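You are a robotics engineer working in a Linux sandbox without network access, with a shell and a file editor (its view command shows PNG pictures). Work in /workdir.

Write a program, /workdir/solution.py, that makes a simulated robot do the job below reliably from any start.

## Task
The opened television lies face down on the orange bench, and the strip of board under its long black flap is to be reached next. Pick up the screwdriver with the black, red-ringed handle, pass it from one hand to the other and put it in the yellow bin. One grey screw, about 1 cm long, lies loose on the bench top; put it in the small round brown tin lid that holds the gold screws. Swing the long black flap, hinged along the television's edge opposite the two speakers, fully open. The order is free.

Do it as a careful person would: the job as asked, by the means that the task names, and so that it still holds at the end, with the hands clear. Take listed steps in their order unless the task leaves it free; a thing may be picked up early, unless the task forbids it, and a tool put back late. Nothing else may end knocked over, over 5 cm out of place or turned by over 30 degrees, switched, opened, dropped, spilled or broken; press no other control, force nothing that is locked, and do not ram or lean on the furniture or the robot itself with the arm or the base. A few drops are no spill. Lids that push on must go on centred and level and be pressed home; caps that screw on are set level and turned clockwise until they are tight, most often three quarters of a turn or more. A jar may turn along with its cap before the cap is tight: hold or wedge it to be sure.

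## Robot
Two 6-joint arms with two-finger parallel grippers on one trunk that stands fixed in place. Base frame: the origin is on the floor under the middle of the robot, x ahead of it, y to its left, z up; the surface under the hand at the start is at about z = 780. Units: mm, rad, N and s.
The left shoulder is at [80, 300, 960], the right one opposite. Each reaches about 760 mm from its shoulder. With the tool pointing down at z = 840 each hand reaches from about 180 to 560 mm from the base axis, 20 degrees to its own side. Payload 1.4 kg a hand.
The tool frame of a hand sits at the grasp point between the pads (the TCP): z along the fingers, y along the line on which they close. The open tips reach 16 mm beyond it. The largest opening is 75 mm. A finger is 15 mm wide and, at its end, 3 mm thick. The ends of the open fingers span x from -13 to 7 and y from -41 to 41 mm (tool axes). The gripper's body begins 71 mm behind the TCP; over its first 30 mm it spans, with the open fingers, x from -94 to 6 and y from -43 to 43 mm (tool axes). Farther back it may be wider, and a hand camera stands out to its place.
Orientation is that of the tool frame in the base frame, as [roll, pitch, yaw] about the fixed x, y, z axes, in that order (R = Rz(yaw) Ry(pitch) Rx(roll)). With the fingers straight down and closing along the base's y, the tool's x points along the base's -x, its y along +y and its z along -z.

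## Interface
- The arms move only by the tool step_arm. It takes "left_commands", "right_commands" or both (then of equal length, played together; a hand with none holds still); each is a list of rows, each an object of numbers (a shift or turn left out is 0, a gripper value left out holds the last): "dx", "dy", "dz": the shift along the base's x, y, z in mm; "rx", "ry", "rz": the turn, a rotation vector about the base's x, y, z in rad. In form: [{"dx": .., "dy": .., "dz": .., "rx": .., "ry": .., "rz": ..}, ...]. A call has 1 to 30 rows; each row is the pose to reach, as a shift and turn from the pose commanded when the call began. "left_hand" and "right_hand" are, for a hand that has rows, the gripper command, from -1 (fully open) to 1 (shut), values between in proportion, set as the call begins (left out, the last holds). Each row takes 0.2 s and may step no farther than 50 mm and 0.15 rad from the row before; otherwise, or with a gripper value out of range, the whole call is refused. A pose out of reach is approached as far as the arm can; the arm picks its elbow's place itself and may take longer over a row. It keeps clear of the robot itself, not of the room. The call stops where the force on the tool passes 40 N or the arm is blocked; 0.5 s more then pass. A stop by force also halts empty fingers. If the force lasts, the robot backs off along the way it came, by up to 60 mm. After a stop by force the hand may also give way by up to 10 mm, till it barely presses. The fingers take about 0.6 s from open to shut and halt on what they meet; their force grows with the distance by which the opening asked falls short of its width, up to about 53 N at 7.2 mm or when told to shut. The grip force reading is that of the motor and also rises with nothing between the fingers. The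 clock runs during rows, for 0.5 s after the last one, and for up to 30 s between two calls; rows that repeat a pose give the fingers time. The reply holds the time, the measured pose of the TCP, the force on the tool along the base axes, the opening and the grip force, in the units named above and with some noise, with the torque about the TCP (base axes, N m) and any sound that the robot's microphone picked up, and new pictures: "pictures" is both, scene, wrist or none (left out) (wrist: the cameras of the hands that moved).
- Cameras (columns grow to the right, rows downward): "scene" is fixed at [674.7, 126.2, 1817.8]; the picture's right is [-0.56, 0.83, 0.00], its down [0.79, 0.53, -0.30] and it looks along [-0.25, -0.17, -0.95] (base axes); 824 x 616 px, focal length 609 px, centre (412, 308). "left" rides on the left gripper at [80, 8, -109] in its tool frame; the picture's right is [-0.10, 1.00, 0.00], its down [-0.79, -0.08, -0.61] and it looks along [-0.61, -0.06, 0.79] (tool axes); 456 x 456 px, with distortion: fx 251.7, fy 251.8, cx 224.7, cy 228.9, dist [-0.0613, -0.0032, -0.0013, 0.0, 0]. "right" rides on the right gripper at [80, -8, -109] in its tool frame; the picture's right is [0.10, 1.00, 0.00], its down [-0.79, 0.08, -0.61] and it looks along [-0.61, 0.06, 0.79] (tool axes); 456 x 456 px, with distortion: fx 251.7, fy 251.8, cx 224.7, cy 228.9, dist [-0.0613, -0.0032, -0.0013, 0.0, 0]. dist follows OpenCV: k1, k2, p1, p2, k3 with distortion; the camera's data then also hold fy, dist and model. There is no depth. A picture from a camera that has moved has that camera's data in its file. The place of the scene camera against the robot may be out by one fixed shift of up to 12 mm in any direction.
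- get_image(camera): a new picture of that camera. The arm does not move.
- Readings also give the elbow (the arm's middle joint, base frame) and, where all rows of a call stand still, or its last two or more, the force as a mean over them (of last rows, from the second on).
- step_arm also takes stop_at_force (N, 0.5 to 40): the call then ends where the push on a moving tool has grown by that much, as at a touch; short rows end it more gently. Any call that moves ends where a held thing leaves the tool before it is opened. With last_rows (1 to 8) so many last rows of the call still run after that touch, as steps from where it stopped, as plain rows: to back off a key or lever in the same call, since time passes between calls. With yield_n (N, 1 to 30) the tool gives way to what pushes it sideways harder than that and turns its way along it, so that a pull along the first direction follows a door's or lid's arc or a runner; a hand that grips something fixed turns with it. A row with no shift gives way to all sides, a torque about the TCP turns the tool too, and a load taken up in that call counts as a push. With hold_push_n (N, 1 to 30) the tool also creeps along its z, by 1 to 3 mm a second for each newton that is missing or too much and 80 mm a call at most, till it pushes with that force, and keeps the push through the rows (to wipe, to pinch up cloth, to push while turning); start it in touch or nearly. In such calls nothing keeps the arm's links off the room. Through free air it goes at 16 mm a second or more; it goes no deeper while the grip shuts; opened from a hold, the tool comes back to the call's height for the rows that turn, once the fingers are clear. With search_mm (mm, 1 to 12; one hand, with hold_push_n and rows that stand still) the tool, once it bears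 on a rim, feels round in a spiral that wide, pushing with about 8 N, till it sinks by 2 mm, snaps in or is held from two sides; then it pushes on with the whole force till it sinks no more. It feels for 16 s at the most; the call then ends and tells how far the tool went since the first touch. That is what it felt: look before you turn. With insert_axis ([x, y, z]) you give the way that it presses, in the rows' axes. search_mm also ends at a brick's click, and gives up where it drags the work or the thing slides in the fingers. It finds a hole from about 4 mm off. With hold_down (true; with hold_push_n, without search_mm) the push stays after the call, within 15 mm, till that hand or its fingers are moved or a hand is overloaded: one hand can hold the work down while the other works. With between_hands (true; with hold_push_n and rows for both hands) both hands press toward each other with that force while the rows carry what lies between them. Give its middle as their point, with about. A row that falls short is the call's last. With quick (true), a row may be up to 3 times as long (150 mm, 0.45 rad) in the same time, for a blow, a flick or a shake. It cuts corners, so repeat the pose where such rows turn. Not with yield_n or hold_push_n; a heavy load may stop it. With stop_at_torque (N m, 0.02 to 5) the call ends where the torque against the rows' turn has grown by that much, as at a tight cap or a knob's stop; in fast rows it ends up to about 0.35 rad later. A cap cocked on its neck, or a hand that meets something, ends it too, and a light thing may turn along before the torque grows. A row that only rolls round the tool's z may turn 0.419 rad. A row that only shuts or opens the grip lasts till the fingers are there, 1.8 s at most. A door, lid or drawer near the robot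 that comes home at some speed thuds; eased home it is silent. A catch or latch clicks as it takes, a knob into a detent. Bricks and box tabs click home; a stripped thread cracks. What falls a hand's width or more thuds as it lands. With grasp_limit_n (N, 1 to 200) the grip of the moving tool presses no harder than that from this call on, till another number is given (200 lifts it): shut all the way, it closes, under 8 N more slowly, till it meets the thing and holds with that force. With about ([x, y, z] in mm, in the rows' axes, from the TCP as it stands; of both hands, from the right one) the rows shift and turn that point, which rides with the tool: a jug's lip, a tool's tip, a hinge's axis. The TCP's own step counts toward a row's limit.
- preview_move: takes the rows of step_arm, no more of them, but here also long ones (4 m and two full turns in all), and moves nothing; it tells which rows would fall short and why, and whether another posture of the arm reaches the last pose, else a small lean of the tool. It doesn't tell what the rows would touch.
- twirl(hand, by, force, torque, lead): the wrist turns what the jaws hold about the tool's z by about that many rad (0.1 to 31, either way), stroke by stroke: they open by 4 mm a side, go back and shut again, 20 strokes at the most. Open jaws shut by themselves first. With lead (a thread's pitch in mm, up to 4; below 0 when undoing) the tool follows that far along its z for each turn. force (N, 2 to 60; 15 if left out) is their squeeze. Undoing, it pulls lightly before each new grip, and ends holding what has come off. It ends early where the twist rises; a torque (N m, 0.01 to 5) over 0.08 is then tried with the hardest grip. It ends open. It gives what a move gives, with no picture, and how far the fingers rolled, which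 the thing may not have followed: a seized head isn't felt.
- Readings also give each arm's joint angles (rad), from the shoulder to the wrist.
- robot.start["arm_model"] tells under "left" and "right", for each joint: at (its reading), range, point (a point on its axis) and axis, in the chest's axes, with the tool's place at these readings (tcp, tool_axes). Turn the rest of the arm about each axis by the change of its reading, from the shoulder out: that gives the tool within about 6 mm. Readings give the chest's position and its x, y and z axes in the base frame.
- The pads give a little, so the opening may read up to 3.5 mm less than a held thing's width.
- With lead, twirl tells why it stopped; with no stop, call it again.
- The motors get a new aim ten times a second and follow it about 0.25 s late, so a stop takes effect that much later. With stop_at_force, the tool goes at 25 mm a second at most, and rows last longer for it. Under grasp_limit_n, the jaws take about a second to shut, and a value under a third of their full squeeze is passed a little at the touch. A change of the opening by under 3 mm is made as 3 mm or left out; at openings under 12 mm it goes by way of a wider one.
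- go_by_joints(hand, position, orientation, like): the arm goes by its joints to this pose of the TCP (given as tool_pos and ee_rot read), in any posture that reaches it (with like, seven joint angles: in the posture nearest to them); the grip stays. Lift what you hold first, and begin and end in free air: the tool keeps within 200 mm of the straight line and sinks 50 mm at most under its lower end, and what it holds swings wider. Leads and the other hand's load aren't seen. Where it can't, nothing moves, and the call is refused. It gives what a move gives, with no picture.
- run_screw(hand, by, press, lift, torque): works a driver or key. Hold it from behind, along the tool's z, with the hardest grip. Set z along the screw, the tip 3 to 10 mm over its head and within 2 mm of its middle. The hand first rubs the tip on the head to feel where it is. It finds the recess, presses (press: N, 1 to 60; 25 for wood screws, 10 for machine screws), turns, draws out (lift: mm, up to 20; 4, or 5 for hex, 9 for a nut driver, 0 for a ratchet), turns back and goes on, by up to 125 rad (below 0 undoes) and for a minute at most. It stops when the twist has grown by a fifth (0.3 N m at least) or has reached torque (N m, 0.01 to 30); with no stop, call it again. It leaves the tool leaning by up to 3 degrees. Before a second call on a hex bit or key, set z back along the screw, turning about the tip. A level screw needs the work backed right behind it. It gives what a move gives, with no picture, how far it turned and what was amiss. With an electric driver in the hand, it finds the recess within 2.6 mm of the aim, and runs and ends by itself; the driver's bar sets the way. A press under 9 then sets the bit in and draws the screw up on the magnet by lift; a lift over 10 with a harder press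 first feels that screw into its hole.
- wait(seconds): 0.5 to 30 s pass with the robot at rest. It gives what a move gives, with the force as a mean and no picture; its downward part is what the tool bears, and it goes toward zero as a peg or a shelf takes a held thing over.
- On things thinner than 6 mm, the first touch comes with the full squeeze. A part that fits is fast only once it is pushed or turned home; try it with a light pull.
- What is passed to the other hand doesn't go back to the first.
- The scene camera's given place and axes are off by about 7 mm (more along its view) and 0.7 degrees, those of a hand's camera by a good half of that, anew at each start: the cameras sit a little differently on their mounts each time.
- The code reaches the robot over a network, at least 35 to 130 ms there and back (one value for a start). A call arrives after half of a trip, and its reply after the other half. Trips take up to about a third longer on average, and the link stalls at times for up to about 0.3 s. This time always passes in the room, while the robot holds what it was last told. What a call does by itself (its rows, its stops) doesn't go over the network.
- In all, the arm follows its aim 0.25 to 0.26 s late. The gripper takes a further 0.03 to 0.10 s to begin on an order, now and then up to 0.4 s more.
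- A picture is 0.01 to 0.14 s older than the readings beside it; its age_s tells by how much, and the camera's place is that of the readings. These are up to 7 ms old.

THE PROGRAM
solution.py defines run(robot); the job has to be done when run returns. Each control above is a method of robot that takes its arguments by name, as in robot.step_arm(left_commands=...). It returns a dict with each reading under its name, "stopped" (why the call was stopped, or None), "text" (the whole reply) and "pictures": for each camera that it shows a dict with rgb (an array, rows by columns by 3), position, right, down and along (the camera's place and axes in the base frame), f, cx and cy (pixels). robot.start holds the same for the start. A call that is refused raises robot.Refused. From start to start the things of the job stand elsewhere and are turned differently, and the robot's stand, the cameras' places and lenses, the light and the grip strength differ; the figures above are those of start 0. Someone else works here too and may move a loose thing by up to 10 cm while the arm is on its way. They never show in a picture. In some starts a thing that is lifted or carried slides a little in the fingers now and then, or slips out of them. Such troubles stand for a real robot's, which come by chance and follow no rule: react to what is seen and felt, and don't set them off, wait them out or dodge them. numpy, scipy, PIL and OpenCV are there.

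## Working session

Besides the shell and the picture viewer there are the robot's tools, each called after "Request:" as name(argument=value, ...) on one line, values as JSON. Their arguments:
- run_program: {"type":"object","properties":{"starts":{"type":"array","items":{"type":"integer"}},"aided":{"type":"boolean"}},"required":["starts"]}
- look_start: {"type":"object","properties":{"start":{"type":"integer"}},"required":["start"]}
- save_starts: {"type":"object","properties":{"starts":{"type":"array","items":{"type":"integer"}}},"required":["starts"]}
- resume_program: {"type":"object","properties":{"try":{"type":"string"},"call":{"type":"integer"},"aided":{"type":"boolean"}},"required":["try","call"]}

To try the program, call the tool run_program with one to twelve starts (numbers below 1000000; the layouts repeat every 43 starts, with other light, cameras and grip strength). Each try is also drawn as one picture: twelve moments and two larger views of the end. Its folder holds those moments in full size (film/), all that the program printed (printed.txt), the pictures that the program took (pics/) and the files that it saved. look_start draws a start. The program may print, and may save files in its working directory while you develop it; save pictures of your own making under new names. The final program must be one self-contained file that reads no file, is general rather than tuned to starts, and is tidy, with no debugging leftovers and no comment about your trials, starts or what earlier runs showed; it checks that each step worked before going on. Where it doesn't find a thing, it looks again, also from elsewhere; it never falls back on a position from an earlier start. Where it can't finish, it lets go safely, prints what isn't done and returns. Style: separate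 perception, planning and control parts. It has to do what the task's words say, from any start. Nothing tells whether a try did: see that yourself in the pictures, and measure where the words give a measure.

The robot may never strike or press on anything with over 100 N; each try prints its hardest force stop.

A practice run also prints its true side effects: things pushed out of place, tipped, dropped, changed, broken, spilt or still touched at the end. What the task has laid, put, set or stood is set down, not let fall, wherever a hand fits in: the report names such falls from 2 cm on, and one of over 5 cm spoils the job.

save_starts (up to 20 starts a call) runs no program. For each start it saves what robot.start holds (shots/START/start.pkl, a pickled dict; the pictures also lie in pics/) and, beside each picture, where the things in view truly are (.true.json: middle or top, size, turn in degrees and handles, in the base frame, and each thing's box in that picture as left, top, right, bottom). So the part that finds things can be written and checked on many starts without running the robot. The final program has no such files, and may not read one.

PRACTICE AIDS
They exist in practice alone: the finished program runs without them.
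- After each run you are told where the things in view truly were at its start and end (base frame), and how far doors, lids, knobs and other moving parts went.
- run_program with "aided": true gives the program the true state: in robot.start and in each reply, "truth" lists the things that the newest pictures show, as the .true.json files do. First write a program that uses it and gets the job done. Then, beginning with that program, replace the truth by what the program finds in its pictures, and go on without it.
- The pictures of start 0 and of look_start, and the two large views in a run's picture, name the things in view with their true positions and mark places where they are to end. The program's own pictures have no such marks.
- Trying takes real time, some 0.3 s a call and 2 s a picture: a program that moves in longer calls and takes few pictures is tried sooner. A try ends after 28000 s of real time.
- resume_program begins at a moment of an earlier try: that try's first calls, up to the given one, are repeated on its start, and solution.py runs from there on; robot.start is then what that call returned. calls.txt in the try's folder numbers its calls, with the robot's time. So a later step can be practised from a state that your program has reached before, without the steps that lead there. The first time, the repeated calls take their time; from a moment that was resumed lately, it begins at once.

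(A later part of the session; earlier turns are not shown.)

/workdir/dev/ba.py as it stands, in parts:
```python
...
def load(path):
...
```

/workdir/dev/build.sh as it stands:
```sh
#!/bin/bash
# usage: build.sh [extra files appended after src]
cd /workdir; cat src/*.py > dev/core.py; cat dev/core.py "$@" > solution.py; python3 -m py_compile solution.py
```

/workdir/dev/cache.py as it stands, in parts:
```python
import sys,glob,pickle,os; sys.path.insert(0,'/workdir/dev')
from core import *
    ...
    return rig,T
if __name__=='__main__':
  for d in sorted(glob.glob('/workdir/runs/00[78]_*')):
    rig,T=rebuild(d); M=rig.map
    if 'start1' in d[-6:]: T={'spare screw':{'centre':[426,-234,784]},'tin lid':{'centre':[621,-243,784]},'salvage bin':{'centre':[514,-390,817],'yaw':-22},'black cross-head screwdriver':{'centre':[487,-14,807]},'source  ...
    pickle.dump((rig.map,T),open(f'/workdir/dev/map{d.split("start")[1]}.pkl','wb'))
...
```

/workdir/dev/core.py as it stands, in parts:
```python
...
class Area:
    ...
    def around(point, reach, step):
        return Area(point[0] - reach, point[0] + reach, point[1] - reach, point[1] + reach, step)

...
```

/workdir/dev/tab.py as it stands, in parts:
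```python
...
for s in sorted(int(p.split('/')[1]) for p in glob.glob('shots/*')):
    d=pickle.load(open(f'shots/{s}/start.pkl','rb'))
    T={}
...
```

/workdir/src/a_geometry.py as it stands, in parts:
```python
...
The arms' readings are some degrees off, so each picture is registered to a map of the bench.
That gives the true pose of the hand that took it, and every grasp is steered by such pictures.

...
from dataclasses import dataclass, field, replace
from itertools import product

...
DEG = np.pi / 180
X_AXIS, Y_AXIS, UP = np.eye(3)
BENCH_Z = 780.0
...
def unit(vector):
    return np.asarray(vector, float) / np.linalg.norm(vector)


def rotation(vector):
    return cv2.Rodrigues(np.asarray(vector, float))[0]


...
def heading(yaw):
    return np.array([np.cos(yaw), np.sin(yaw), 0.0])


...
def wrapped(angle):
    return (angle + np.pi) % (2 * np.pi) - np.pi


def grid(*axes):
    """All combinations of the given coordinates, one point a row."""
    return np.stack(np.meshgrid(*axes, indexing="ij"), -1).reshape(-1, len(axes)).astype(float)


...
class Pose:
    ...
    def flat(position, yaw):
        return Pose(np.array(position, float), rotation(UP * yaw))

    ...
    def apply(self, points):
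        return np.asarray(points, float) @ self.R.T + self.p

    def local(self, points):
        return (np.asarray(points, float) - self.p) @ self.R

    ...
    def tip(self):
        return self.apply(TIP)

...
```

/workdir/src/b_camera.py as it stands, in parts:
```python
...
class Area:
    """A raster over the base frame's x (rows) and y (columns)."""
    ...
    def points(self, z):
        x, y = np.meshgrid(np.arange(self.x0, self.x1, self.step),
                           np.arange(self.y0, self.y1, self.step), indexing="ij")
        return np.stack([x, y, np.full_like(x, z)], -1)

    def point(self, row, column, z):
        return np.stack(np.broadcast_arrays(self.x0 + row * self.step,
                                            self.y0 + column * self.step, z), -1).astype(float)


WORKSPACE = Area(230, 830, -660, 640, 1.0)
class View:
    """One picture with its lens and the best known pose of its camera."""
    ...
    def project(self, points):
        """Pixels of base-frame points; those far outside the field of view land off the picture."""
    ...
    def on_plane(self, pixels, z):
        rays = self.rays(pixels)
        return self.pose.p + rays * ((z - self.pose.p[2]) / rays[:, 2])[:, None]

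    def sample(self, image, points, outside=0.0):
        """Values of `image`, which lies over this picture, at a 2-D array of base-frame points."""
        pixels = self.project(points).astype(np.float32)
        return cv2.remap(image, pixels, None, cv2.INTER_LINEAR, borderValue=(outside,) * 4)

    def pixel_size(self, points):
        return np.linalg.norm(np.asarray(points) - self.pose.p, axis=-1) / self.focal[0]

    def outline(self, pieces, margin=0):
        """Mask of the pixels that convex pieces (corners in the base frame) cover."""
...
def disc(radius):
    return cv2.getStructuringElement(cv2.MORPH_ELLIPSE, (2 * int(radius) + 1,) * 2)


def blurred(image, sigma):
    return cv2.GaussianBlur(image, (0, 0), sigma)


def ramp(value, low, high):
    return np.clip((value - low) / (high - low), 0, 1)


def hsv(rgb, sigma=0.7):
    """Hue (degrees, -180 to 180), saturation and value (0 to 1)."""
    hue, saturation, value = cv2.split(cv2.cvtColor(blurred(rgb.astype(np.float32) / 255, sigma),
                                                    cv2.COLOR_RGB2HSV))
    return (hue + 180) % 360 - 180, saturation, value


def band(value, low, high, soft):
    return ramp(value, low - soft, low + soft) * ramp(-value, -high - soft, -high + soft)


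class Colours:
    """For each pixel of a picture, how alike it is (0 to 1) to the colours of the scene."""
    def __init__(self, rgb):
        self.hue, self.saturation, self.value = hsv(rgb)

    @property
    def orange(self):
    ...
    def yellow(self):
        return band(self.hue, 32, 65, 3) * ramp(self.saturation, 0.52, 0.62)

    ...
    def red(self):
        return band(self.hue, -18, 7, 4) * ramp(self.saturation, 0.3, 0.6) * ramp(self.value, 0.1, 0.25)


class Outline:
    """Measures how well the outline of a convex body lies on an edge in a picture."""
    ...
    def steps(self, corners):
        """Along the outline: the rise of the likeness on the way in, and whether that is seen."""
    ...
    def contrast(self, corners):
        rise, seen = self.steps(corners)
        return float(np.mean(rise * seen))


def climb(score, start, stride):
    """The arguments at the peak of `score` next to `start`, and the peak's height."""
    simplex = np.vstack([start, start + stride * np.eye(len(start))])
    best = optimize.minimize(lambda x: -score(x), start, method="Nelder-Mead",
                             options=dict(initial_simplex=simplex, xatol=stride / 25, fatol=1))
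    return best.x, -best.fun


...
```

```bash
cd /workdir && cat > src/c_things.py <<'E'


# =================================================================================================
# Perception: the things
# =================================================================================================

def circle(radius, z, count=24):
    return np.array([radius * heading(a) + z * UP for a in np.arange(count) * 2 * np.pi / count])


@dataclass(frozen=True)
class Sighting:
    pose: Pose
    contrast: float         # mean over the whole outline
    seen: float             # share of the outline that is in view

    @property
    def clarity(self):
        return self.contrast / max(self.seen, 0.3)


class Shape:
    """A convex thing that lies flat and stands out by its colour."""

    corners: np.ndarray
    LEAST_CLARITY: float
    LEAST_SEEN = 0.5
    WIDTHS = (8, 4, 2)

    def likeness(self, view):
        raise NotImplementedError

    def guesses(self, view):
        raise NotImplementedError

    def unhidden(self, view):
        return view.free & ~view.yellow_patches

    def fit(self, views, guesses):
        """The best pose next to any of the guesses, from coarse to fine."""
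        radius = np.linalg.norm(self.corners[:, :2], axis=1).max()
        height = guesses[0].p[2]
        images = [(view, self.likeness(view), self.unhidden(view)) for view in views]

        def pose(x):
            return Pose.flat([x[0], x[1], height], x[2] / radius)

        def score(x):
            corners = pose(x).apply(self.corners)
            return sum(outline.contrast(corners) for outline in outlines) / len(views)

        trials = [np.r_[guess.p[:2], guess.yaw * radius] for guess in guesses]
        for width in self.WIDTHS:
            outlines = [Outline(*image, max(1.3, width / image[0].pixel_size(guesses[0].p)))
                        for image in images]
            peaks = sorted((climb(score, x, width) for x in trials), key=lambda peak: -peak[1])
            trials = [x for x, _ in peaks[:4]]
        best = pose(trials[0])
        seen = np.mean([outline.steps(best.apply(self.corners))[1] for outline in outlines])
        return Sighting(best, peaks[0][1], float(seen))

    def find(self, view, expected=None):
        """The thing's pose in a view, or None."""
        guesses = ([expected] if expected else []) + self.guesses(view)
        if not guesses:
            return None
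        sighting = self.fit([view], guesses)
        good = sighting.clarity > self.LEAST_CLARITY and sighting.seen > self.LEAST_SEEN
        return sighting.pose if good else None


def stands_out(view, likeness, area, z, inside, around, yaws=(0.0,)):
    """The pose at which the points `inside` most exceed all groups of points `around` but one."""
    image = blurred(view.sample(likeness, area.points(z)), 1.0)

    def mean_at(points, yaw):
        cells = np.round(points[:, :2] @ rotation(UP * yaw)[:2, :2].T / area.step).astype(int)
        half = abs(cells).max(0)
        kernel = np.zeros(2 * half + 1, np.float32)
        np.add.at(kernel, tuple((cells + half).T), 1 / len(cells))
        return cv2.filter2D(image, -1, kernel, borderType=cv2.BORDER_CONSTANT)

    scores = np.array([mean_at(inside, yaw) - np.sort([mean_at(g, yaw) for g in around], 0)[-2]
                       for yaw in yaws])
    turn, row, column = np.unravel_index(scores.argmax(), scores.shape)
    return area.point(row, column, z), yaws[turn]


class Bin(Shape):
    """Its x runs along its length, towards the low end."""

    HALF_LENGTH, HALF_WIDTH, HEIGHT, WALL = 88, 62, 75, 3
    LEAST_CLARITY = 0.35
    WIDTHS = (20, 8, 3)
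    corners = np.vstack([grid([-88, 0, 88], [-62, 0, 62], [0, 55]),
                         grid([-88, -36, 16, 68], [-62, 0, 62], [75])])

    def likeness(self, view):
        return view.colours.yellow

    def unhidden(self, view):
        return view.free

    def guesses(self, view):
        count, _, boxes, middles = cv2.connectedComponentsWithStats(view.yellow_patches)
        if count < 2:
            return []
        places = view.on_plane(middles[1:], BENCH_Z + self.HEIGHT / 2)
        sizes = boxes[1:, cv2.CC_STAT_AREA] * view.pixel_size(places) ** 2 * WORKSPACE.holds(places)
        x, y, _ = places[sizes.argmax()]
        turns = np.arange(12) * 30 * DEG
        return [Pose.flat([x, y, BENCH_Z], yaw) for yaw in turns] if sizes.max() > 5000 else []


class Lid(Shape):
    RADIUS, HEIGHT = 25, 9
    LEAST_CLARITY = 0.12
    LEAST_SEEN = 0.6
    WIDTHS = (5, 2.5, 1.3)
    corners = np.vstack([circle(RADIUS, 0), circle(RADIUS, HEIGHT)])

    def likeness(self, view):
        colours = view.colours
        brown = band(colours.hue, 18, 70, 8) * band(colours.saturation, 0.12, 0.75, 0.08)
        paint = colours.value[colours.orange > 0.5]
        light = np.percentile(paint, 70) if len(paint) > 500 else 0.8
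        return brown * ramp(-colours.value / light, -0.8, -0.2)

    def guesses(self, view):
        inside = np.vstack([circle(radius, 0) for radius in (8, 14, 19)])
        likeness = self.likeness(view) * self.unhidden(view)
        place, _ = stands_out(view, likeness, Area(290, 740, -560, 60, 2.0), BENCH_Z + 5, inside,
                              np.split(circle(33, 0, 32), 8))
        return [Pose.flat([*place[:2], BENCH_Z], 0)]


class Flap(Shape):
    """Its origin is the middle of the hinge, its y the hinge's axis; x points off the television."""

    HALF_LENGTH, WIDTH = 160, 31
    HINGE_Z = BENCH_Z + 24
    SHUT, OPEN = 15 * DEG, 145 * DEG
    LEAST_CLARITY = 0.25
    LEAST_SEEN = 0.35

    def __init__(self, angle=SHUT):
        self.corners = np.array([self.across(angle, radius) + y * Y_AXIS for radius in (0, self.WIDTH)
                                 for y in np.linspace(-self.HALF_LENGTH, self.HALF_LENGTH, 5)])

    @staticmethod
    def across(angle, radius):
        return radius * np.array([-np.cos(angle), 0, np.sin(angle)])

    def likeness(self, view):
        red, green, _ = cv2.split(blurred(view.rgb.astype(np.float32), 0.7) + 8)
        value = view.colours.value
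        return ramp(red / green, 0.65, 0.9) * ramp(-red / green, -1.6, -1.3) \
            * ramp(-value / np.percentile(value, 90), -0.7, -0.45)

    def guesses(self, view):
        along = np.arange(-150, 151, 6)
        ends = [grid([-8, 0, 8], side * np.array([168, 174])) for side in (-1, 1)]
        sides = [grid([u], half) for u in (-34, 26) for half in np.split(along[1:], 2)]
        place, yaw = stands_out(view, self.likeness(view) * view.free, Area(450, 830, -150, 640, 3.0),
                                self.HINGE_Z + 4, grid([-8, 0, 8], along), ends + sides,
                                np.arange(-24, 25, 3) * DEG)
        hinge = place + heading(yaw) * self.WIDTH / 2
        return [Pose.flat([*hinge[:2], self.HINGE_Z], yaw)]


class Screwdriver:
    """Known by the red rings of its black handle. Its x runs from the butt to the tip."""

    LENGTH, HANDLE = 129, 89
    RINGS = np.array([2.0, 32.0, 54.5, 87.5])
    RING_RADII = np.array([8.5, 8.0, 6.2, 5.5])
    BLACK = np.array([12.0, 22.0, 43.0, 66.0, 76.0])
    PIECES = [grid([0, HANDLE], [-9.5, 9.5], [-9.5, 9.5]), grid([HANDLE, LENGTH], [-2, 2], [-2, 2])]

    @staticmethod
    def pose(butt, direction):
        x = unit(direction)
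        y = unit(np.cross(UP, x))
        return Pose(np.array(butt, float), np.array([x, y, np.cross(x, y)]).T)

    @classmethod
    def ring_pixels(cls, view, pose):
        """Where the middles of the rings' visible halves are seen."""
        axis = pose.R[:, 0]
        middles = pose.p + np.outer(cls.RINGS, axis)
        outward = view.pose.p - middles
        outward -= np.outer(outward @ axis, axis)
        outward /= np.linalg.norm(outward, axis=1, keepdims=True)
        return view.project(middles + outward * (cls.RING_RADII * np.pi / 4)[:, None])

    @staticmethod
    def red_spots(view):
        """Middles of the red spots that lie wholly in view."""
        red = view.colours.red
        labels, count = ndimage.label(red > 0.4)
        hidden = cv2.dilate(1 - view.free, disc(1), borderValue=1)
        index = np.arange(1, count + 1)
        sizes = ndimage.sum(red, labels, index)
        index = index[(sizes > 1.5) & (sizes < 1500) & (ndimage.sum(hidden, labels, index) == 0)]
        return np.array(ndimage.center_of_mass(red, labels, index)).reshape(-1, 2)[:, ::-1]

    @classmethod
    def paired(cls, view, pose, spots, reach):
        """Indices of the rings that have a red spot within `reach` mm, and those spots."""
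        if not len(spots):
            return np.zeros(0, int), spots
        gaps, nearest = cKDTree(spots).query(cls.ring_pixels(view, pose))
        rings = np.flatnonzero(gaps * view.pixel_size(pose.p) < reach)
        return rings, spots[nearest[rings]]

    @classmethod
    def find(cls, view, plane):
        """The pose of the screwdriver if it lies about in the x-y plane of `plane`, else None."""
        spots = cls.red_spots(view)
        if len(spots) < 3:
            return None
        eye, rays = plane.local(view.pose.p), view.rays(spots) @ plane.R
        places = plane.apply(eye + rays * ((np.sign(eye[2]) * 5 - eye[2]) / rays[:, 2])[:, None])
        places -= np.sign(eye[2]) * 5 * plane.R[:, 2]
        dark = ramp(-view.colours.value / np.percentile(view.colours.value, 90), -0.6, -0.4)
        best, best_merit = None, 0.0
        for (i, j), (a, b) in product(permutations(range(len(spots)), 2), [(0, 2), (0, 3), (1, 3)]):
            span = places[j] - places[i]
            scale = np.linalg.norm(span) / (cls.RINGS[b] - cls.RINGS[a])
            if not 0.8 < scale < 1.25:
                continue
            middle = view.pose.p + ((places[i] + places[j]) / 2 - view.pose.p) / scale
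            pose = cls.pose(middle - unit(span) * (cls.RINGS[a] + cls.RINGS[b]) / 2, span)
            rings, seen = cls.paired(view, pose, spots, 5)
            black = view.sample(dark, pose.apply(np.outer(cls.BLACK, X_AXIS))[None], 1.0).mean()
            if len(rings) >= 3 and black > 0.7:
                miss = np.linalg.norm(cls.ring_pixels(view, pose)[rings] - seen, axis=1)
                merit = len(rings) - miss.mean() * view.pixel_size(pose.p) / 2 - 4 * abs(scale - 1)
                if merit > best_merit:
                    best, best_merit = pose, merit
        return best

    @classmethod
    def fit(cls, views, guess, slack):
        """Refines a pose; `slack` is how far the handle's ends may be off along the guess's axes."""
        pairs = [(view, *cls.paired(view, guess, cls.red_spots(view), 11)) for view in views]

        def pose(x):
            butt, collar = guess.apply([x[:3], [x[0] + cls.HANDLE, *x[3:]]])
            return cls.pose(butt, collar - butt)

        def misses(x):
            ring_misses = [(cls.ring_pixels(view, pose(x))[rings] - spots).ravel()
                           for view, rings, spots in pairs]
            level = (x[3:] - x[1:3]) / slack[3:]
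            middle = np.r_[x[0], (x[1:3] + x[3:]) / 2] / slack[:3]
            return np.concatenate([*ring_misses, middle, level])

        slack = np.asarray(slack, float)
        return pose(optimize.least_squares(misses, np.zeros(5), loss="soft_l1").x)
E
python3 - <<'E'
s=open('/workdir/src/a_geometry.py').read()
s=s.replace('from itertools import product','from itertools import permutations, product')
open('/workdir/src/a_geometry.py','w').write(s)
s=open('/workdir/src/b_camera.py').read()
s=s.replace('''    def point(self, row, column, z):''','''    def holds(self, points):
        x, y = points[..., 0], points[..., 1]
        return (x > self.x0) & (x < self.x1) & (y > self.y0) & (y < self.y1)

    def point(self, row, column, z):''')
open('/workdir/src/b_camera.py','w').write(s)
E
dev/build.sh; cat > dev/d3.py <<'E'
import sys,pickle,json,glob,time; sys.path.insert(0,'/workdir/dev')
from core import *
np.set_printoptions(precision=0,suppress=True,linewidth=170)
def f(sh,v,tp,tyaw,mod):
    g=sh.guesses(v)
    if not g: return '      none      '
    s=sh.fit([v],g); e=s.pose.p[:2]-tp[:2]
    return '%4.0f%4.0f %4.0f c%.2f s%.1f'%(*e,wrapped((s.pose.yaw-tyaw*DEG)*mod)/mod/DEG if mod else 0,s.clarity,s.seen)
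def sd(v,t):
    p=Screwdriver.find(v,Pose.flat([0,0,807],0))
    if p is None: return 'none'
    p=Screwdriver.fit([v],p,[30,30,30,30,3]) if 0 else p
    return '%s %.0f'%(p.apply([64.5,0,0])-t['centre'],wrapped(p.yaw+150*DEG)/DEG)
if __name__=='__main__':
  for s in range(30):
    st=pickle.load(open(f'shots/{s}/start.pkl','rb'))
    J=json.load(open(glob.glob(f'shots/{s}/**/*scene*.true.json',recursive=True)[0])); J=J if isinstance(J,list) else J.get('things',J)
    T={t['name']:t for t in J}
    v=View('scene',st['pictures']['scene'])
    print(s,'bin',f(Bin(),v,T['salvage bin']['centre'],T['salvage bin']['yaw']-90,1),'|lid',f(Lid(),v,T['tin lid']['centre'],0,0),'|flap',f(Flap(),v,T['source board cover']['pivot'],5,1),'|sd',sd(v,T['black cross-head screwdriver']))
E
time python3 dev/d3.py
```

```text
0 bin  -15 -24    1 c0.37 s1.0 |lid  -12  -9    0 c0.25 s1.0 |flap   -6   2    1 c0.37 s1.0 |sd [-4. -4. 23.] 0
1 bin   13   1    1 c0.44 s1.0 |lid   10  -4    0 c0.35 s1.0 |flap    6  -6    0 c0.42 s1.0 |sd [  7.  -6. -29.] 1
2 bin   -3  13   -1 c0.44 s1.0 |lid   -2  13    0 c0.33 s1.0 |flap    4  18    0 c0.45 s1.0 |sd none
3 bin   14 -12 -179 c0.36 s1.0 |lid   20  -9    0 c0.31 s1.0 |flap   23  -6   -0 c0.43 s1.0 |sd none
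4 bin   -7 -23 -175 c0.26 s1.0 |lid  -17 -28    0 c0.34 s1.0 |flap  -41 -25    9 c0.16 s1.0 |sd none
5 bin  -11  17    0 c0.36 s1.0 |lid   -9  11    0 c0.22 s1.0 |flap   -2   7   -0 c0.43 s1.0 |sd none
6 bin  -10 -12   -1 c0.43 s1.0 |lid  -11  -8    0 c0.30 s1.0 |flap   -4 -10   -1 c0.42 s0.9 |sd none
7 bin   -4  18   -1 c0.35 s1.0 |lid    1  18    0 c0.34 s1.0 |flap    8  19   -0 c0.54 s1.0 |sd [ 5. 20.  3.] 2
8 bin    7  20    0 c0.24 s1.0 |lid    7  14    0 c0.32 s1.0 |flap   10  17   -0 c0.41 s1.0 |sd none
9 bin  -19  -9   -1 c0.42 s1.0 |lid  -19  -8    0 c0.33 s1.0 |flap  -18 -11    0 c0.65 s1.0 |sd [-15.  -7.   1.] 5
10 bin  -21   9    1 c0.35 s1.0 |lid  -15   2    0 c0.25 s1.0 |flap   -8   0    0 c0.44 s1.0 |sd none
11 bin   -1  -8 -180 c0.43 s1.0 |lid    1  -3    0 c0.29 s1.0 |flap   -1  -4    1 c0.59 s1.0 |sd none
12 bin    5 -23 -179 c0.40 s1.0 |lid    0 -14    0 c0.18 s1.0 |flap    2 -13    1 c0.51 s1.0 |sd none
13 bin  -12   8    0 c0.35 s1.0 |lid   -8   3    0 c0.39 s1.0 |flap   -5  -7   -0 c0.62 s1.0 |sd [ -1.   6. -20.] -1
14 bin  -20  -2    0 c0.31 s0.7 |lid  -18  -2    0 c0.30 s1.0 |flap  -16  -3    0 c0.59 s1.0 |sd [-14.   2.  -7.] 5
15 bin   -2  -6   -1 c0.63 s1.0 |lid    0  -6    0 c0.39 s1.0 |flap    7  -6    0 c0.42 s1.0 |sd [  2.   1. -17.] -1
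16 bin       none       |lid   13   7    0 c0.28 s1.0 |flap   12  11    1 c0.55 s1.0 |sd none
17 bin   -8   2    0 c0.42 s1.0 |lid   -6   1    0 c0.31 s1.0 |flap   -2   0    0 c0.59 s1.0 |sd none
18 bin  -16 -18  180 c0.39 s1.0 |lid   -8 -11    0 c0.36 s1.0 |flap   -7  -7    1 c0.39 s1.0 |sd [-14.  -9. -24.] 1
19 bin  -41 -45   87 c0.19 s1.0 |lid  -26  -1    0 c0.41 s1.0 |flap  -25   3    0 c0.59 s1.0 |sd none
20 bin   12  13   -0 c0.39 s1.0 |lid   13  12    0 c0.32 s1.0 |flap   20  13    0 c0.43 s1.0 |sd none
21 bin   11 -16    0 c0.38 s1.0 |lid   15 -12    0 c0.33 s1.0 |flap   12 -11    1 c0.42 s1.0 |sd [ 14. -13. -23.] -1
22 bin  -13 -43  -91 c0.30 s1.0 |lid    9 -17    0 c0.29 s1.0 |flap   12 -13    0 c0.49 s1.0 |sd none
23 bin    1  11    0 c0.56 s1.0 |lid    2  18    0 c0.29 s1.0 |flap    5  33    1 c0.49 s1.0 |sd none
24 bin  -10 -16 -180 c0.48 s1.0 |lid  -12 -14    0 c0.35 s1.0 |flap  -17 -19    1 c0.58 s1.0 |sd none
25 bin   -8 -11    0 c0.38 s1.0 |lid  -10  -6    0 c0.37 s1.0 |flap   -9  -3    0 c0.41 s1.0 |sd [ -8.  -1. -23.] 4
26 bin  -11  11   -1 c0.25 s1.0 |lid   -1   4    0 c0.23 s1.0 |flap    8   4    0 c0.40 s1.0 |sd none
27 bin   -6  15   -0 c0.40 s1.0 |lid   -5  13    0 c0.34 s1.0 |flap   -5  13    0 c0.67 s1.0 |sd [-7.  4. 29.] 1
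28 bin  -21  -4 -180 c0.28 s1.0 |lid    2  -7    0 c0.31 s1.0 |flap    9 -18    0 c0.43 s1.0 |sd [ -4.   5. -34.] 1
29 bin    6  -2 -180 c0.37 s1.0 |lid    8  -5    0 c0.30 s1.0 |flap   13  -7    0 c0.46 s1.0 |sd none
real	0m17.946s
user	0m17.919s
sys	0m0.176s
```

```bash
cd /workdir && cat > dev/d2.py <<'E'
import sys,pickle,json,glob,time; sys.path.insert(0,'/workdir/dev')
from core import *
rows=[];r2=[]
for s in (16,19,8,2,6,23):
    st=pickle.load(open(f'shots/{s}/start.pkl','rb'))
    J=json.load(open(glob.glob(f'shots/{s}/**/*scene*.true.json',recursive=True)[0])); J=J if isinstance(J,list) else J.get('things',J)
    T={t['name']:t for t in J}
    v=View('scene',st['pictures']['scene'])
    g=lambda a:np.dstack([np.uint8(np.clip(a,0,1)*255)]*3)
    P=Area.around(T['salvage bin']['centre'],130,1.).points(817); Q=Area.around(T['black cross-head screwdriver']['centre'],78,.6).points(807)
    c=v.colours
    rows.append(np.vstack([v.sample(v.rgb,P),g(v.sample(c.yellow,P)),v.sample(v.rgb,Q)[:260,:260],g(v.sample(c.red,Q))[:260,:260]]))
    m=(v.sample(c.hue,P)>33)&(v.sample(c.hue,P)<70); print(s,np.percentile(v.sample(c.saturation,P)[m],[5,25,50,75]).round(2),np.percentile(v.sample(c.hue,P)[m],[5,25,50,75]).round())
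cv2.imwrite('v/m.png',np.hstack(rows)[...,::-1])
E
python3 dev/d2.py
```

```text
16 [0.43 0.54 0.56 0.58] [37. 41. 42. 42.]
19 [0.31 0.52 0.58 0.62] [36. 42. 43. 46.]
8 [0.43 0.66 0.68 0.76] [36. 42. 44. 45.]
2 [0.5  0.6  0.61 0.63] [36. 41. 43. 44.]
6 [0.06 0.42 0.7  0.74] [33. 35. 39. 42.]
23 [0.6  0.63 0.65 0.67] [37. 38. 39. 40.]
```

View /workdir/v/m.png

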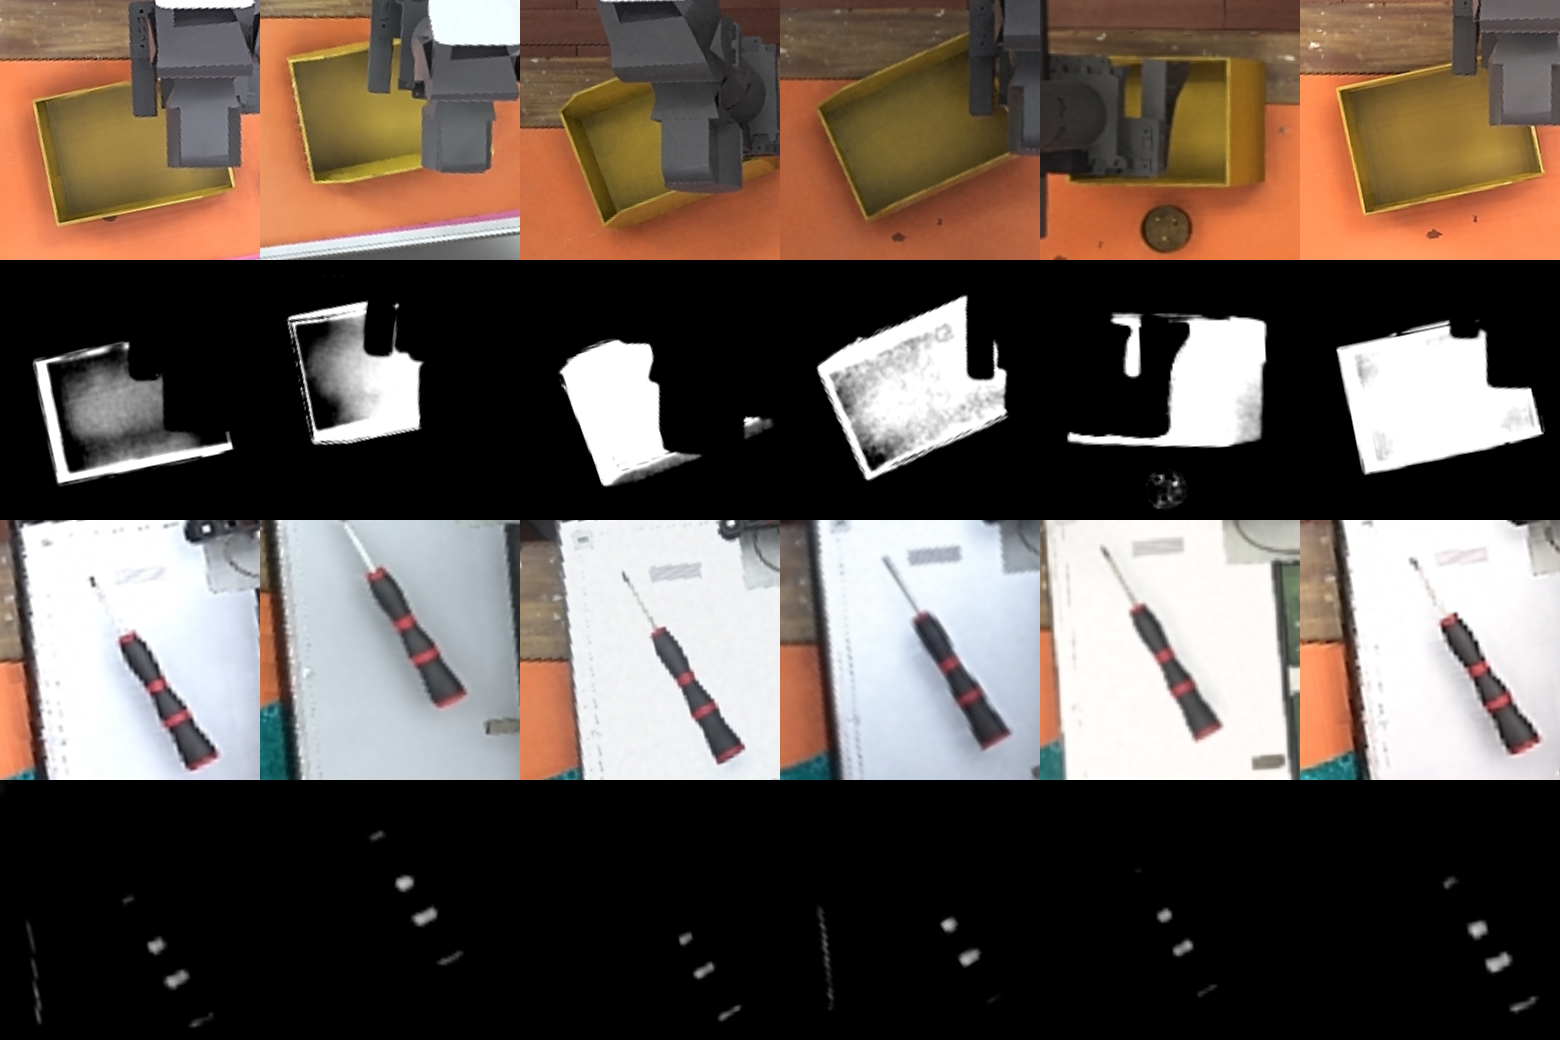

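```bash
cd /workdir && python3 - <<'E'
def edit(path,pairs):
    s=open(path).read()
    for a,b in pairs:
        assert s.count(a)==1,(a,s.count(a))
        s=s.replace(a,b)
    open(path,'w').write(s)
open('/workdir/dev/ed.py','w').write('''def edit(path,*pairs):
    path='/workdir/src/'+path if '/' not in path else path
    s=open(path).read()
    for a,b in pairs:
        if isinstance(a,tuple):
            i=s.index(a[0]); j=s.index(a[1],i+1) if a[1] else len(s); s=s[:i]+b+s[j:]
        else:
            assert s.count(a)==1,(a,s.count(a))
            s=s.replace(a,b)
    open(path,'w').write(s)
''')
edit('src/b_camera.py',[
('''        self.hue, self.saturation, self.value = hsv(rgb)
''','''        self.hue, self.saturation, self.value = hsv(rgb)
        self.light = max(float(np.percentile(self.value, 90)), 0.3)
'''),
('''        return band(self.hue, 32, 65, 3) * ramp(self.saturation, 0.52, 0.62)''','''        return band(self.hue, 26, 65, 3) * ramp(self.saturation * self.hue / 60, 0.26, 0.36)'''),
('''        return band(self.hue, -18, 7, 4) * ramp(self.saturation, 0.3, 0.6) * ramp(self.value, 0.1, 0.25)''','''        return band(self.hue, -22, 7, 4) * ramp(self.saturation * self.value / self.light, 0.08, 0.35)'''),
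])
edit('src/c_things.py',[
('''    def unhidden(self, view):
        return view.free & ~view.yellow_patches

''',''),
('''    def unhidden(self, view):
        return view.free

''',''),
('(view, self.likeness(view), self.unhidden(view))','(view, self.likeness(view), view.free)'),
('self.likeness(view) * self.unhidden(view)','self.likeness(view) * view.free'),
('''        value = view.colours.value
        return ramp(red / green, 0.65, 0.9) * ramp(-red / green, -1.6, -1.3) \\
            * ramp(-value / np.percentile(value, 90), -0.7, -0.45)''','''        neutral = ramp(red / green, 0.65, 0.9) * ramp(-red / green, -1.6, -1.3)
        return neutral * ramp(-view.colours.value / view.colours.light, -0.7, -0.45)'''),
('np.percentile(view.colours.value, 90)','view.colours.light'),
('ndimage.label(red > 0.4)','ndimage.label(red > 0.3)'),
('(sizes > 1.5)','(sizes > 1)'),
])
E
dev/build.sh; sed -i 's/^    print(s,/    print(s,/' dev/d3.py; python3 dev/d3.py | cut -c1-30,85-; cat > dev/d4.py <<'E'
import sys,pickle,json,glob,time; sys.path.insert(0,'/workdir/dev')
from core import *
from d3 import f,sd
np.set_printoptions(precision=0,suppress=True,linewidth=170)
for s in map(int,sys.argv[1:]):
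    M,T=pickle.load(open(f'dev/map{s}.pkl','rb'))
    for k,v in enumerate(M.views):
        v.colours=Colours(v.rgb)
        t=time.process_time()
        if v.camera!='left': print(s,k,'bin',f(Bin(),v,T['salvage bin']['centre'],T['salvage bin']['yaw']-90,1),'|lid',f(Lid(),v,T['tin lid']['centre'],0,0),end=' ')
        if v.camera!='right': print(s,k,'flap',f(Flap(),v,T['source board cover']['pivot'],5,1),end=' ')
        print('|sd',sd(v,T['black cross-head screwdriver']),'%.1fs'%(time.process_time()-t))
E
python3 dev/d4.py 1 9 25
```

```text
0 bin   -9 -10   -0 c0.38 s1.037 s1.0 |sd [-10.  -5.  -0.] 1
1 bin   12  -3    0 c0.53 s1.042 s1.0 |sd [  8.  -6. -21.] 1
2 bin   -3  11    0 c0.55 s1.045 s1.0 |sd [ 0. 18. -4.] 1
3 bin   16 -12    1 c0.39 s1.043 s1.0 |sd [ 22.  -6. -12.] 0
4 bin  -19 -27    0 c0.29 s1.016 s1.0 |sd [-20. -22.   7.] -0
5 bin  -12  14   -0 c0.52 s1.043 s1.0 |sd [ -8.  13. -15.] 1
6 bin  -10 -10   -1 c0.48 s1.042 s0.9 |sd [ -5. -10. -12.] -1
7 bin   -4  16    0 c0.38 s1.054 s1.0 |sd [ 3. 18. 18.] 1
8 bin    6  18    1 c0.40 s1.041 s1.0 |sd [  7.  16. -14.] 1
9 bin  -19  -8   -1 c0.45 s1.065 s1.0 |sd [-17.  -8.  10.] -1
10 bin  -19   7    1 c0.41 s1..44 s1.0 |sd [-12.   5. -12.] 1
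11 bin   -1  -6    0 c0.45 s1..59 s1.0 |sd [ 3. -2. -4.] 2
12 bin    5 -24 -180 c0.42 s1..51 s1.0 |sd [  2. -14.  10.] 0
13 bin  -12   7   -0 c0.40 s1..62 s1.0 |sd [-2.  1. -6.] -0
14 bin  -20  -3    1 c0.31 s0..59 s1.0 |sd [-16.  -3.  11.] 1
15 bin   -2  -6   -0 c0.68 s1..42 s1.0 |sd [ 4. -3. -2.] -0
16 bin   14   3 -179 c0.52 s1..55 s1.0 |sd [14.  3. 14.] 1
17 bin   -7   1   -0 c0.45 s1..59 s1.0 |sd [-2. -3. 12.] 1
18 bin  -11 -20 -179 c0.49 s1..39 s1.0 |sd [-11.  -9. -13.] 1
19 bin  -26  -4  179 c0.36 s1..59 s1.0 |sd [-27. -11.  29.] 1
20 bin   12  12   -0 c0.56 s1..43 s1.0 |sd [ 13.  15. -19.] 1
21 bin   13 -15   -0 c0.48 s1..42 s1.0 |sd [ 14. -13.  -9.] 0
22 bin   11 -21   -0 c0.41 s1..49 s1.0 |sd [  9. -19.  21.] 1
23 bin    2  11    0 c0.50 s1..49 s1.0 |sd [ 3.  9. 33.] 1
24 bin  -11 -14    1 c0.48 s1..58 s1.0 |sd [-12. -23.  12.] 0
25 bin  -11  -8   -1 c0.51 s1..41 s1.0 |sd [-9. -5.  2.] 1
26 bin   -3   7   -1 c0.30 s1..40 s1.0 |sd none
27 bin   -6  14   -1 c0.42 s1..67 s1.0 |sd [-6.  7. 20.] 1
28 bin    2  -6   -0 c0.42 s1..43 s1.0 |sd [  1.  -2. -19.] 2
29 bin    7  -4    0 c0.46 s1..46 s1.0 |sd [ 10.  -2. -15.] 1
1 0 bin   13   8    0 c0.67 s1.0 |lid   11   9    0 c0.37 s1.0 1 0 flap    8  10    0 c0.40 s1.0 |sd [  9.   8. -12.] 2 0.5s
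1 1 bin   26 -26   91 c0.45 s0.6 |lid -150 -78    0 c0.05 s1.0 |sd none 0.2s
1 2 bin   12   9    0 c0.57 s0.6 |lid   19  10    0 c0.35 s0.6 |sd [26.  0. 23.] -177 0.2s
1 3 bin   45  19   89 c0.66 s0.5 |lid -277 293    0 c0.13 s1.0 |sd none 0.2s
1 4 bin       none       |lid   19   4    0 c0.27 s0.6 |sd [32. 23. 16.] -179 0.1s
1 5 bin       none       |lid   17   5    0 c0.33 s0.5 |sd [39. 23. 11.] -178 0.1s
1 6 bin   43  18  -94 c0.48 s0.2 |lid   17   8    0 c0.29 s0.7 |sd [38. 15. 15.] -177 0.2s
1 7 bin   12   8    0 c0.78 s0.6 |lid   17  10    0 c0.23 s1.0 |sd none 0.2s
1 8 bin   13   9   -0 c0.74 s0.9 |lid   16  12    0 c0.21 s1.0 |sd none 0.2s
1 9 flap    1  -0    0 c0.45 s0.2 |sd none 0.3s
1 10 flap -196   1  -13 c0.13 s0.8 |sd none 0.3s
1 11 flap -200   3  -10 c0.09 s0.9 |sd [37. 29. 10.] 180 0.3s
1 12 flap    2   9    1 c0.67 s0.8 |sd [ 8. 12.  0.] -3 0.3s
1 13 flap    2  12    1 c0.65 s0.8 |sd none 0.3s
1 14 flap    3  17    1 c0.64 s0.9 |sd none 0.3s
9 0 bin    7   7    1 c0.76 s1.0 |lid    4   9    0 c0.34 s1.0 9 0 flap   -5  10    1 c0.69 s1.0 |sd [-2.  5. 15.] 1 0.6s
9 1 bin    7   6    2 c0.66 s0.8 |lid   -3   2    0 c0.16 s1.0 |sd none 0.2s
9 2 bin    7   8    1 c0.73 s0.8 |lid -209 -91    0 c0.07 s1.0 |sd none 0.2s
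9 3 bin    7   7    0 c0.71 s0.4 |lid   11   8    0 c0.27 s1.0 |sd none 0.2s
9 4 bin   52  17 -140 c0.26 s0.2 |lid   11   5    0 c0.28 s1.0 |sd [27. 20. 15.] -178 0.2s
9 5 bin       none       |lid   -1  11    0 c0.47 s0.4 |sd none 0.1s
9 6 bin    7   6    1 c0.57 s0.2 |lid    8  10    0 c0.26 s1.0 |sd none 0.3s
9 7 bin  102  12    3 c0.13 s0.6 |lid    8  12    0 c0.28 s0.7 |sd none 0.2s
9 8 bin  140 -25  -94 c0.12 s0.5 |lid  -85-204    0 c0.16 s0.4 |sd none 0.3s
9 9 flap  -21-321    3 c0.22 s0.4 |sd [-0. 12.  3.] -2 0.4s
9 10 flap -203-126   -5 c0.09 s0.9 |sd [28. 28. 11.] -179 0.3s
9 11 flap -205-127   -4 c0.08 s0.9 |sd [30. 23. 11.] -178 0.3s
9 12 flap   -0 -48    2 c0.56 s0.8 |sd [ 1. 11.  2.] -0 0.3s
9 13 flap  -17  95    2 c0.57 s0.9 |sd none 0.3s
9 14 flap   -5   3    2 c0.62 s1.0 |sd none 0.3s
25 0 bin   -4  -6   -1 c0.61 s1.0 |lid   -4 -10    0 c0.36 s1.0 25 0 flap    9 -12   -1 c0.52 s1.0 |sd [ 6. -6. -4.] -1 0.8s
25 1 bin   -5   0  179 c0.69 s0.6 |lid  -11 -15    0 c0.11 s1.0 |sd none 0.2s
25 2 bin   -4  -6   -2 c0.74 s0.9 |lid  -11 -10    0 c0.17 s0.5 |sd none 0.2s
25 3 bin   -5  -1   -1 c0.59 s1.0 |lid   24   1    0 c0.10 s0.6 |sd [37. -4. 12.] -179 0.2s
25 4 bin   34  18  -94 c0.34 s0.3 |lid   20 -15    0 c0.09 s1.0 |sd [38.  3.  9.] -179 0.3s
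25 5 bin       none       |lid   -8  -4    0 c0.30 s0.8 |sd none 0.1s
25 6 bin   89  27   91 c0.18 s0.6 |lid   -1 -10    0 c0.26 s1.0 |sd none 0.3s
25 7 bin   -5  -5   -2 c0.71 s0.3 |lid   -1  -8    0 c0.23 s1.0 |sd none 0.2s
25 8 bin  111 -34 -104 c0.08 s0.5 |lid   -7 -16    0 c0.20 s1.0 |sd none 0.3s
25 9 flap    4  -3   -1 c0.61 s0.7 |sd [ 4. -5. -3.] -3 0.3s
25 10 flap -121-174   10 c0.07 s0.7 |sd [ 5. -7.  3.] -1 0.3s
25 11 flap -134-140   11 c0.07 s0.8 |sd [41.  9.  4.] 180 0.3s
25 12 flap   14-131   -1 c0.51 s0.8 |sd none 0.3s
25 13 flap    5 -10   -1 c0.67 s0.9 |sd none 0.3s
25 14 flap   -3 137   -2 c0.05 s0.0 |sd none 0.3s
```

```bash
cd /workdir && cat > dev/d2.py <<'E'
import sys,pickle,json,glob,time; sys.path.insert(0,'/workdir/dev')
from core import *
rows=[]
g=lambda a:np.dstack([np.uint8(np.clip(a,0,1)*255)]*3)
for s in (1,25,8,7):
    M,T=pickle.load(open(f'dev/map{s}.pkl','rb'))
    for v in M.views: v.colours=Colours(v.rgb)
    p=Lid().find(M.views[0]); a=[];b=[]
    for v in M.views[:9]:
        P=Area.around(p.p,42,.5).points(789)
        im=v.sample(v.rgb,P); cv2.circle(im,(84,84),50,(0,255,0))
        a.append(im); b.append(g(v.sample(Lid().likeness(v)*v.free,P)))
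    rows+=[np.hstack(a),np.hstack(b)]
cv2.imwrite('v/m.png',np.vstack(rows)[...,::-1])
E
python3 dev/d2.py
```

```text
Traceback (most recent call last):
  File "/workdir/dev/d2.py", line 10, in <module>
    P=Area.around(p.p,42,.5).points(789)
                  ^^^
AttributeError: 'NoneType' object has no attribute 'p'
```

View /workdir/v/m.png

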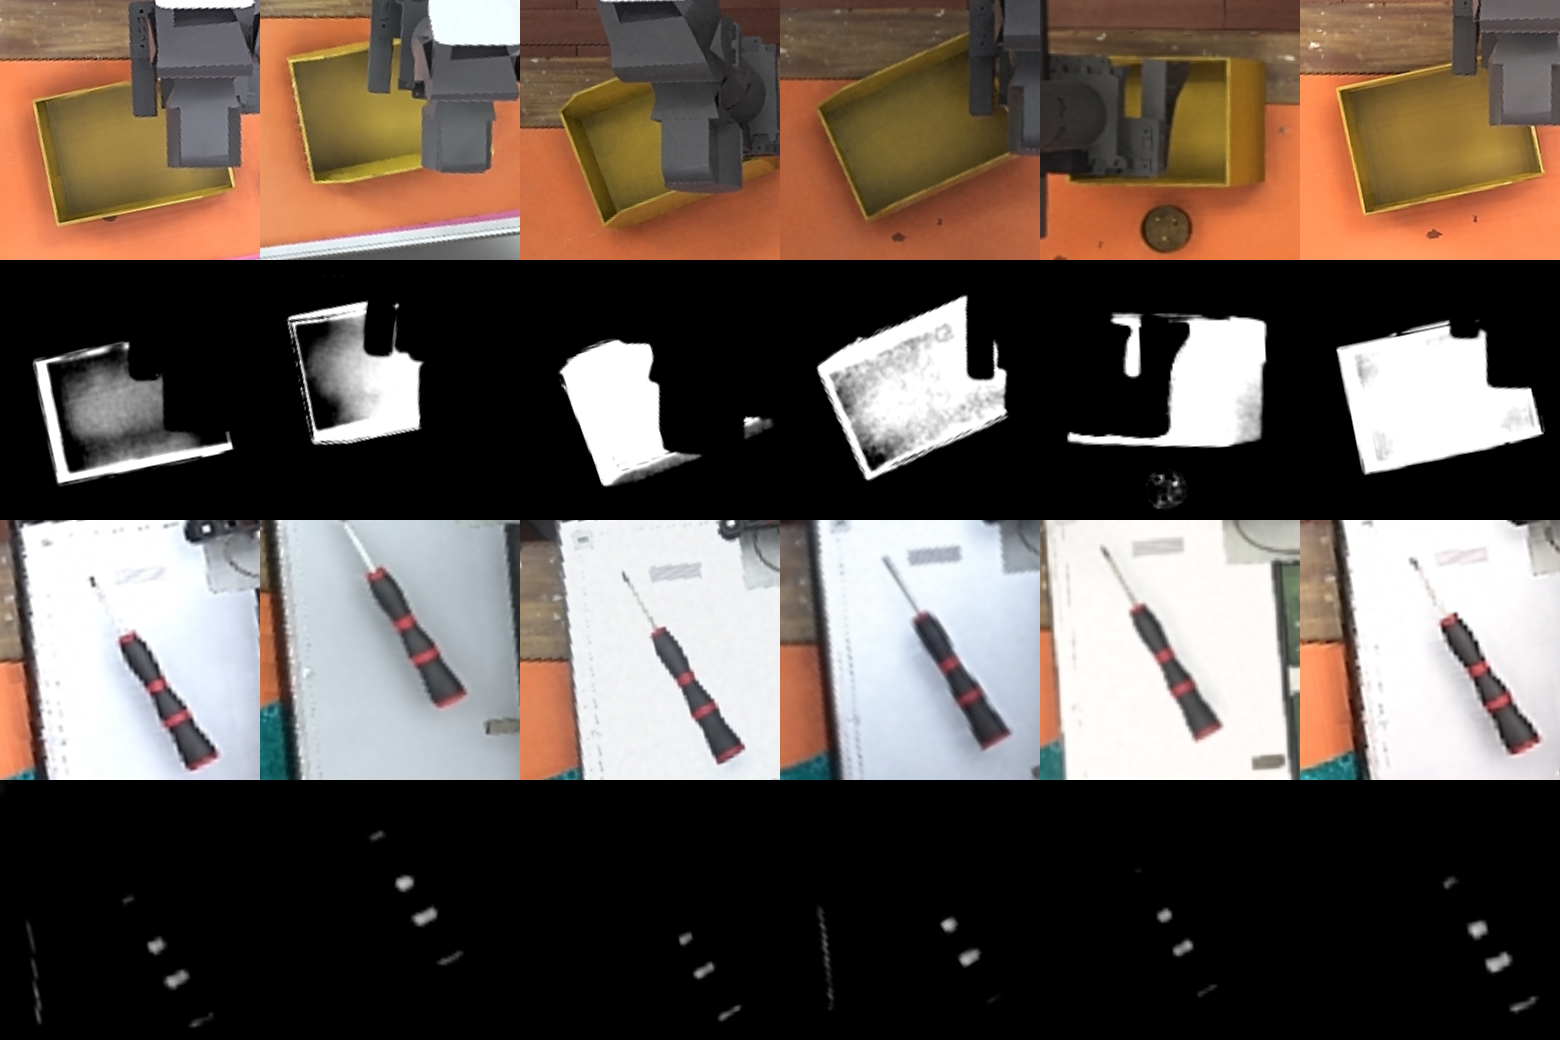

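```bash
cd /workdir && sed -i 's/p=Lid().find(M.views\[0\]);/z=Lid().fit([M.views[0]],Lid().guesses(M.views[0])); print(z,T["tin lid"]["centre"]); p=Pose.flat(z.pose.p if z.clarity>.12 else T["tin lid"]["centre"],0);/' dev/d2.py && python3 dev/d2.py
```

```text
Sighting(pose=Pose(p=array([ 632.23246781, -234.46488452,  780.        ]), R=array([[ 0.98928717, -0.1459825 ,  0.        ],
       [ 0.1459825 ,  0.98928717,  0.        ],
       [ 0.        ,  0.        ,  1.        ]])), contrast=np.float64(0.3679244816303253), seen=0.9999999403953552) [621, -243, 784]
Sighting(pose=Pose(p=array([ 520.01261271, -209.72694982,  780.        ]), R=array([[ 0.99897929, -0.04517051,  0.        ],
       [ 0.04517051,  0.99897929,  0.        ],
       [ 0.        ,  0.        ,  1.        ]])), contrast=np.float64(0.3554585874080658), seen=0.9999999403953552) [524.0, -200.0, 784.0]
Sighting(pose=Pose(p=array([ 443.25682514, -484.1217602 ,  780.        ]), R=array([[ 0.98849964, -0.15122321,  0.        ],
       [ 0.15122321,  0.98849964,  0.        ],
       [ 0.        ,  0.        ,  1.        ]])), contrast=np.float64(0.1038932278752327), seen=0.9999999403953552) [433.0, -243.0, 784.0]
Sighting(pose=Pose(p=array([ 501.09217424, -220.33074258,  780.        ]), R=array([[ 0.99131462, -0.13151166,  0.        ],
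       [ 0.13151166,  0.99131462,  0.        ],
       [ 0.        ,  0.        ,  1.        ]])), contrast=np.float64(0.3549990653991699), seen=0.9999999403953552) [504.0, -230.0, 784.0]
```

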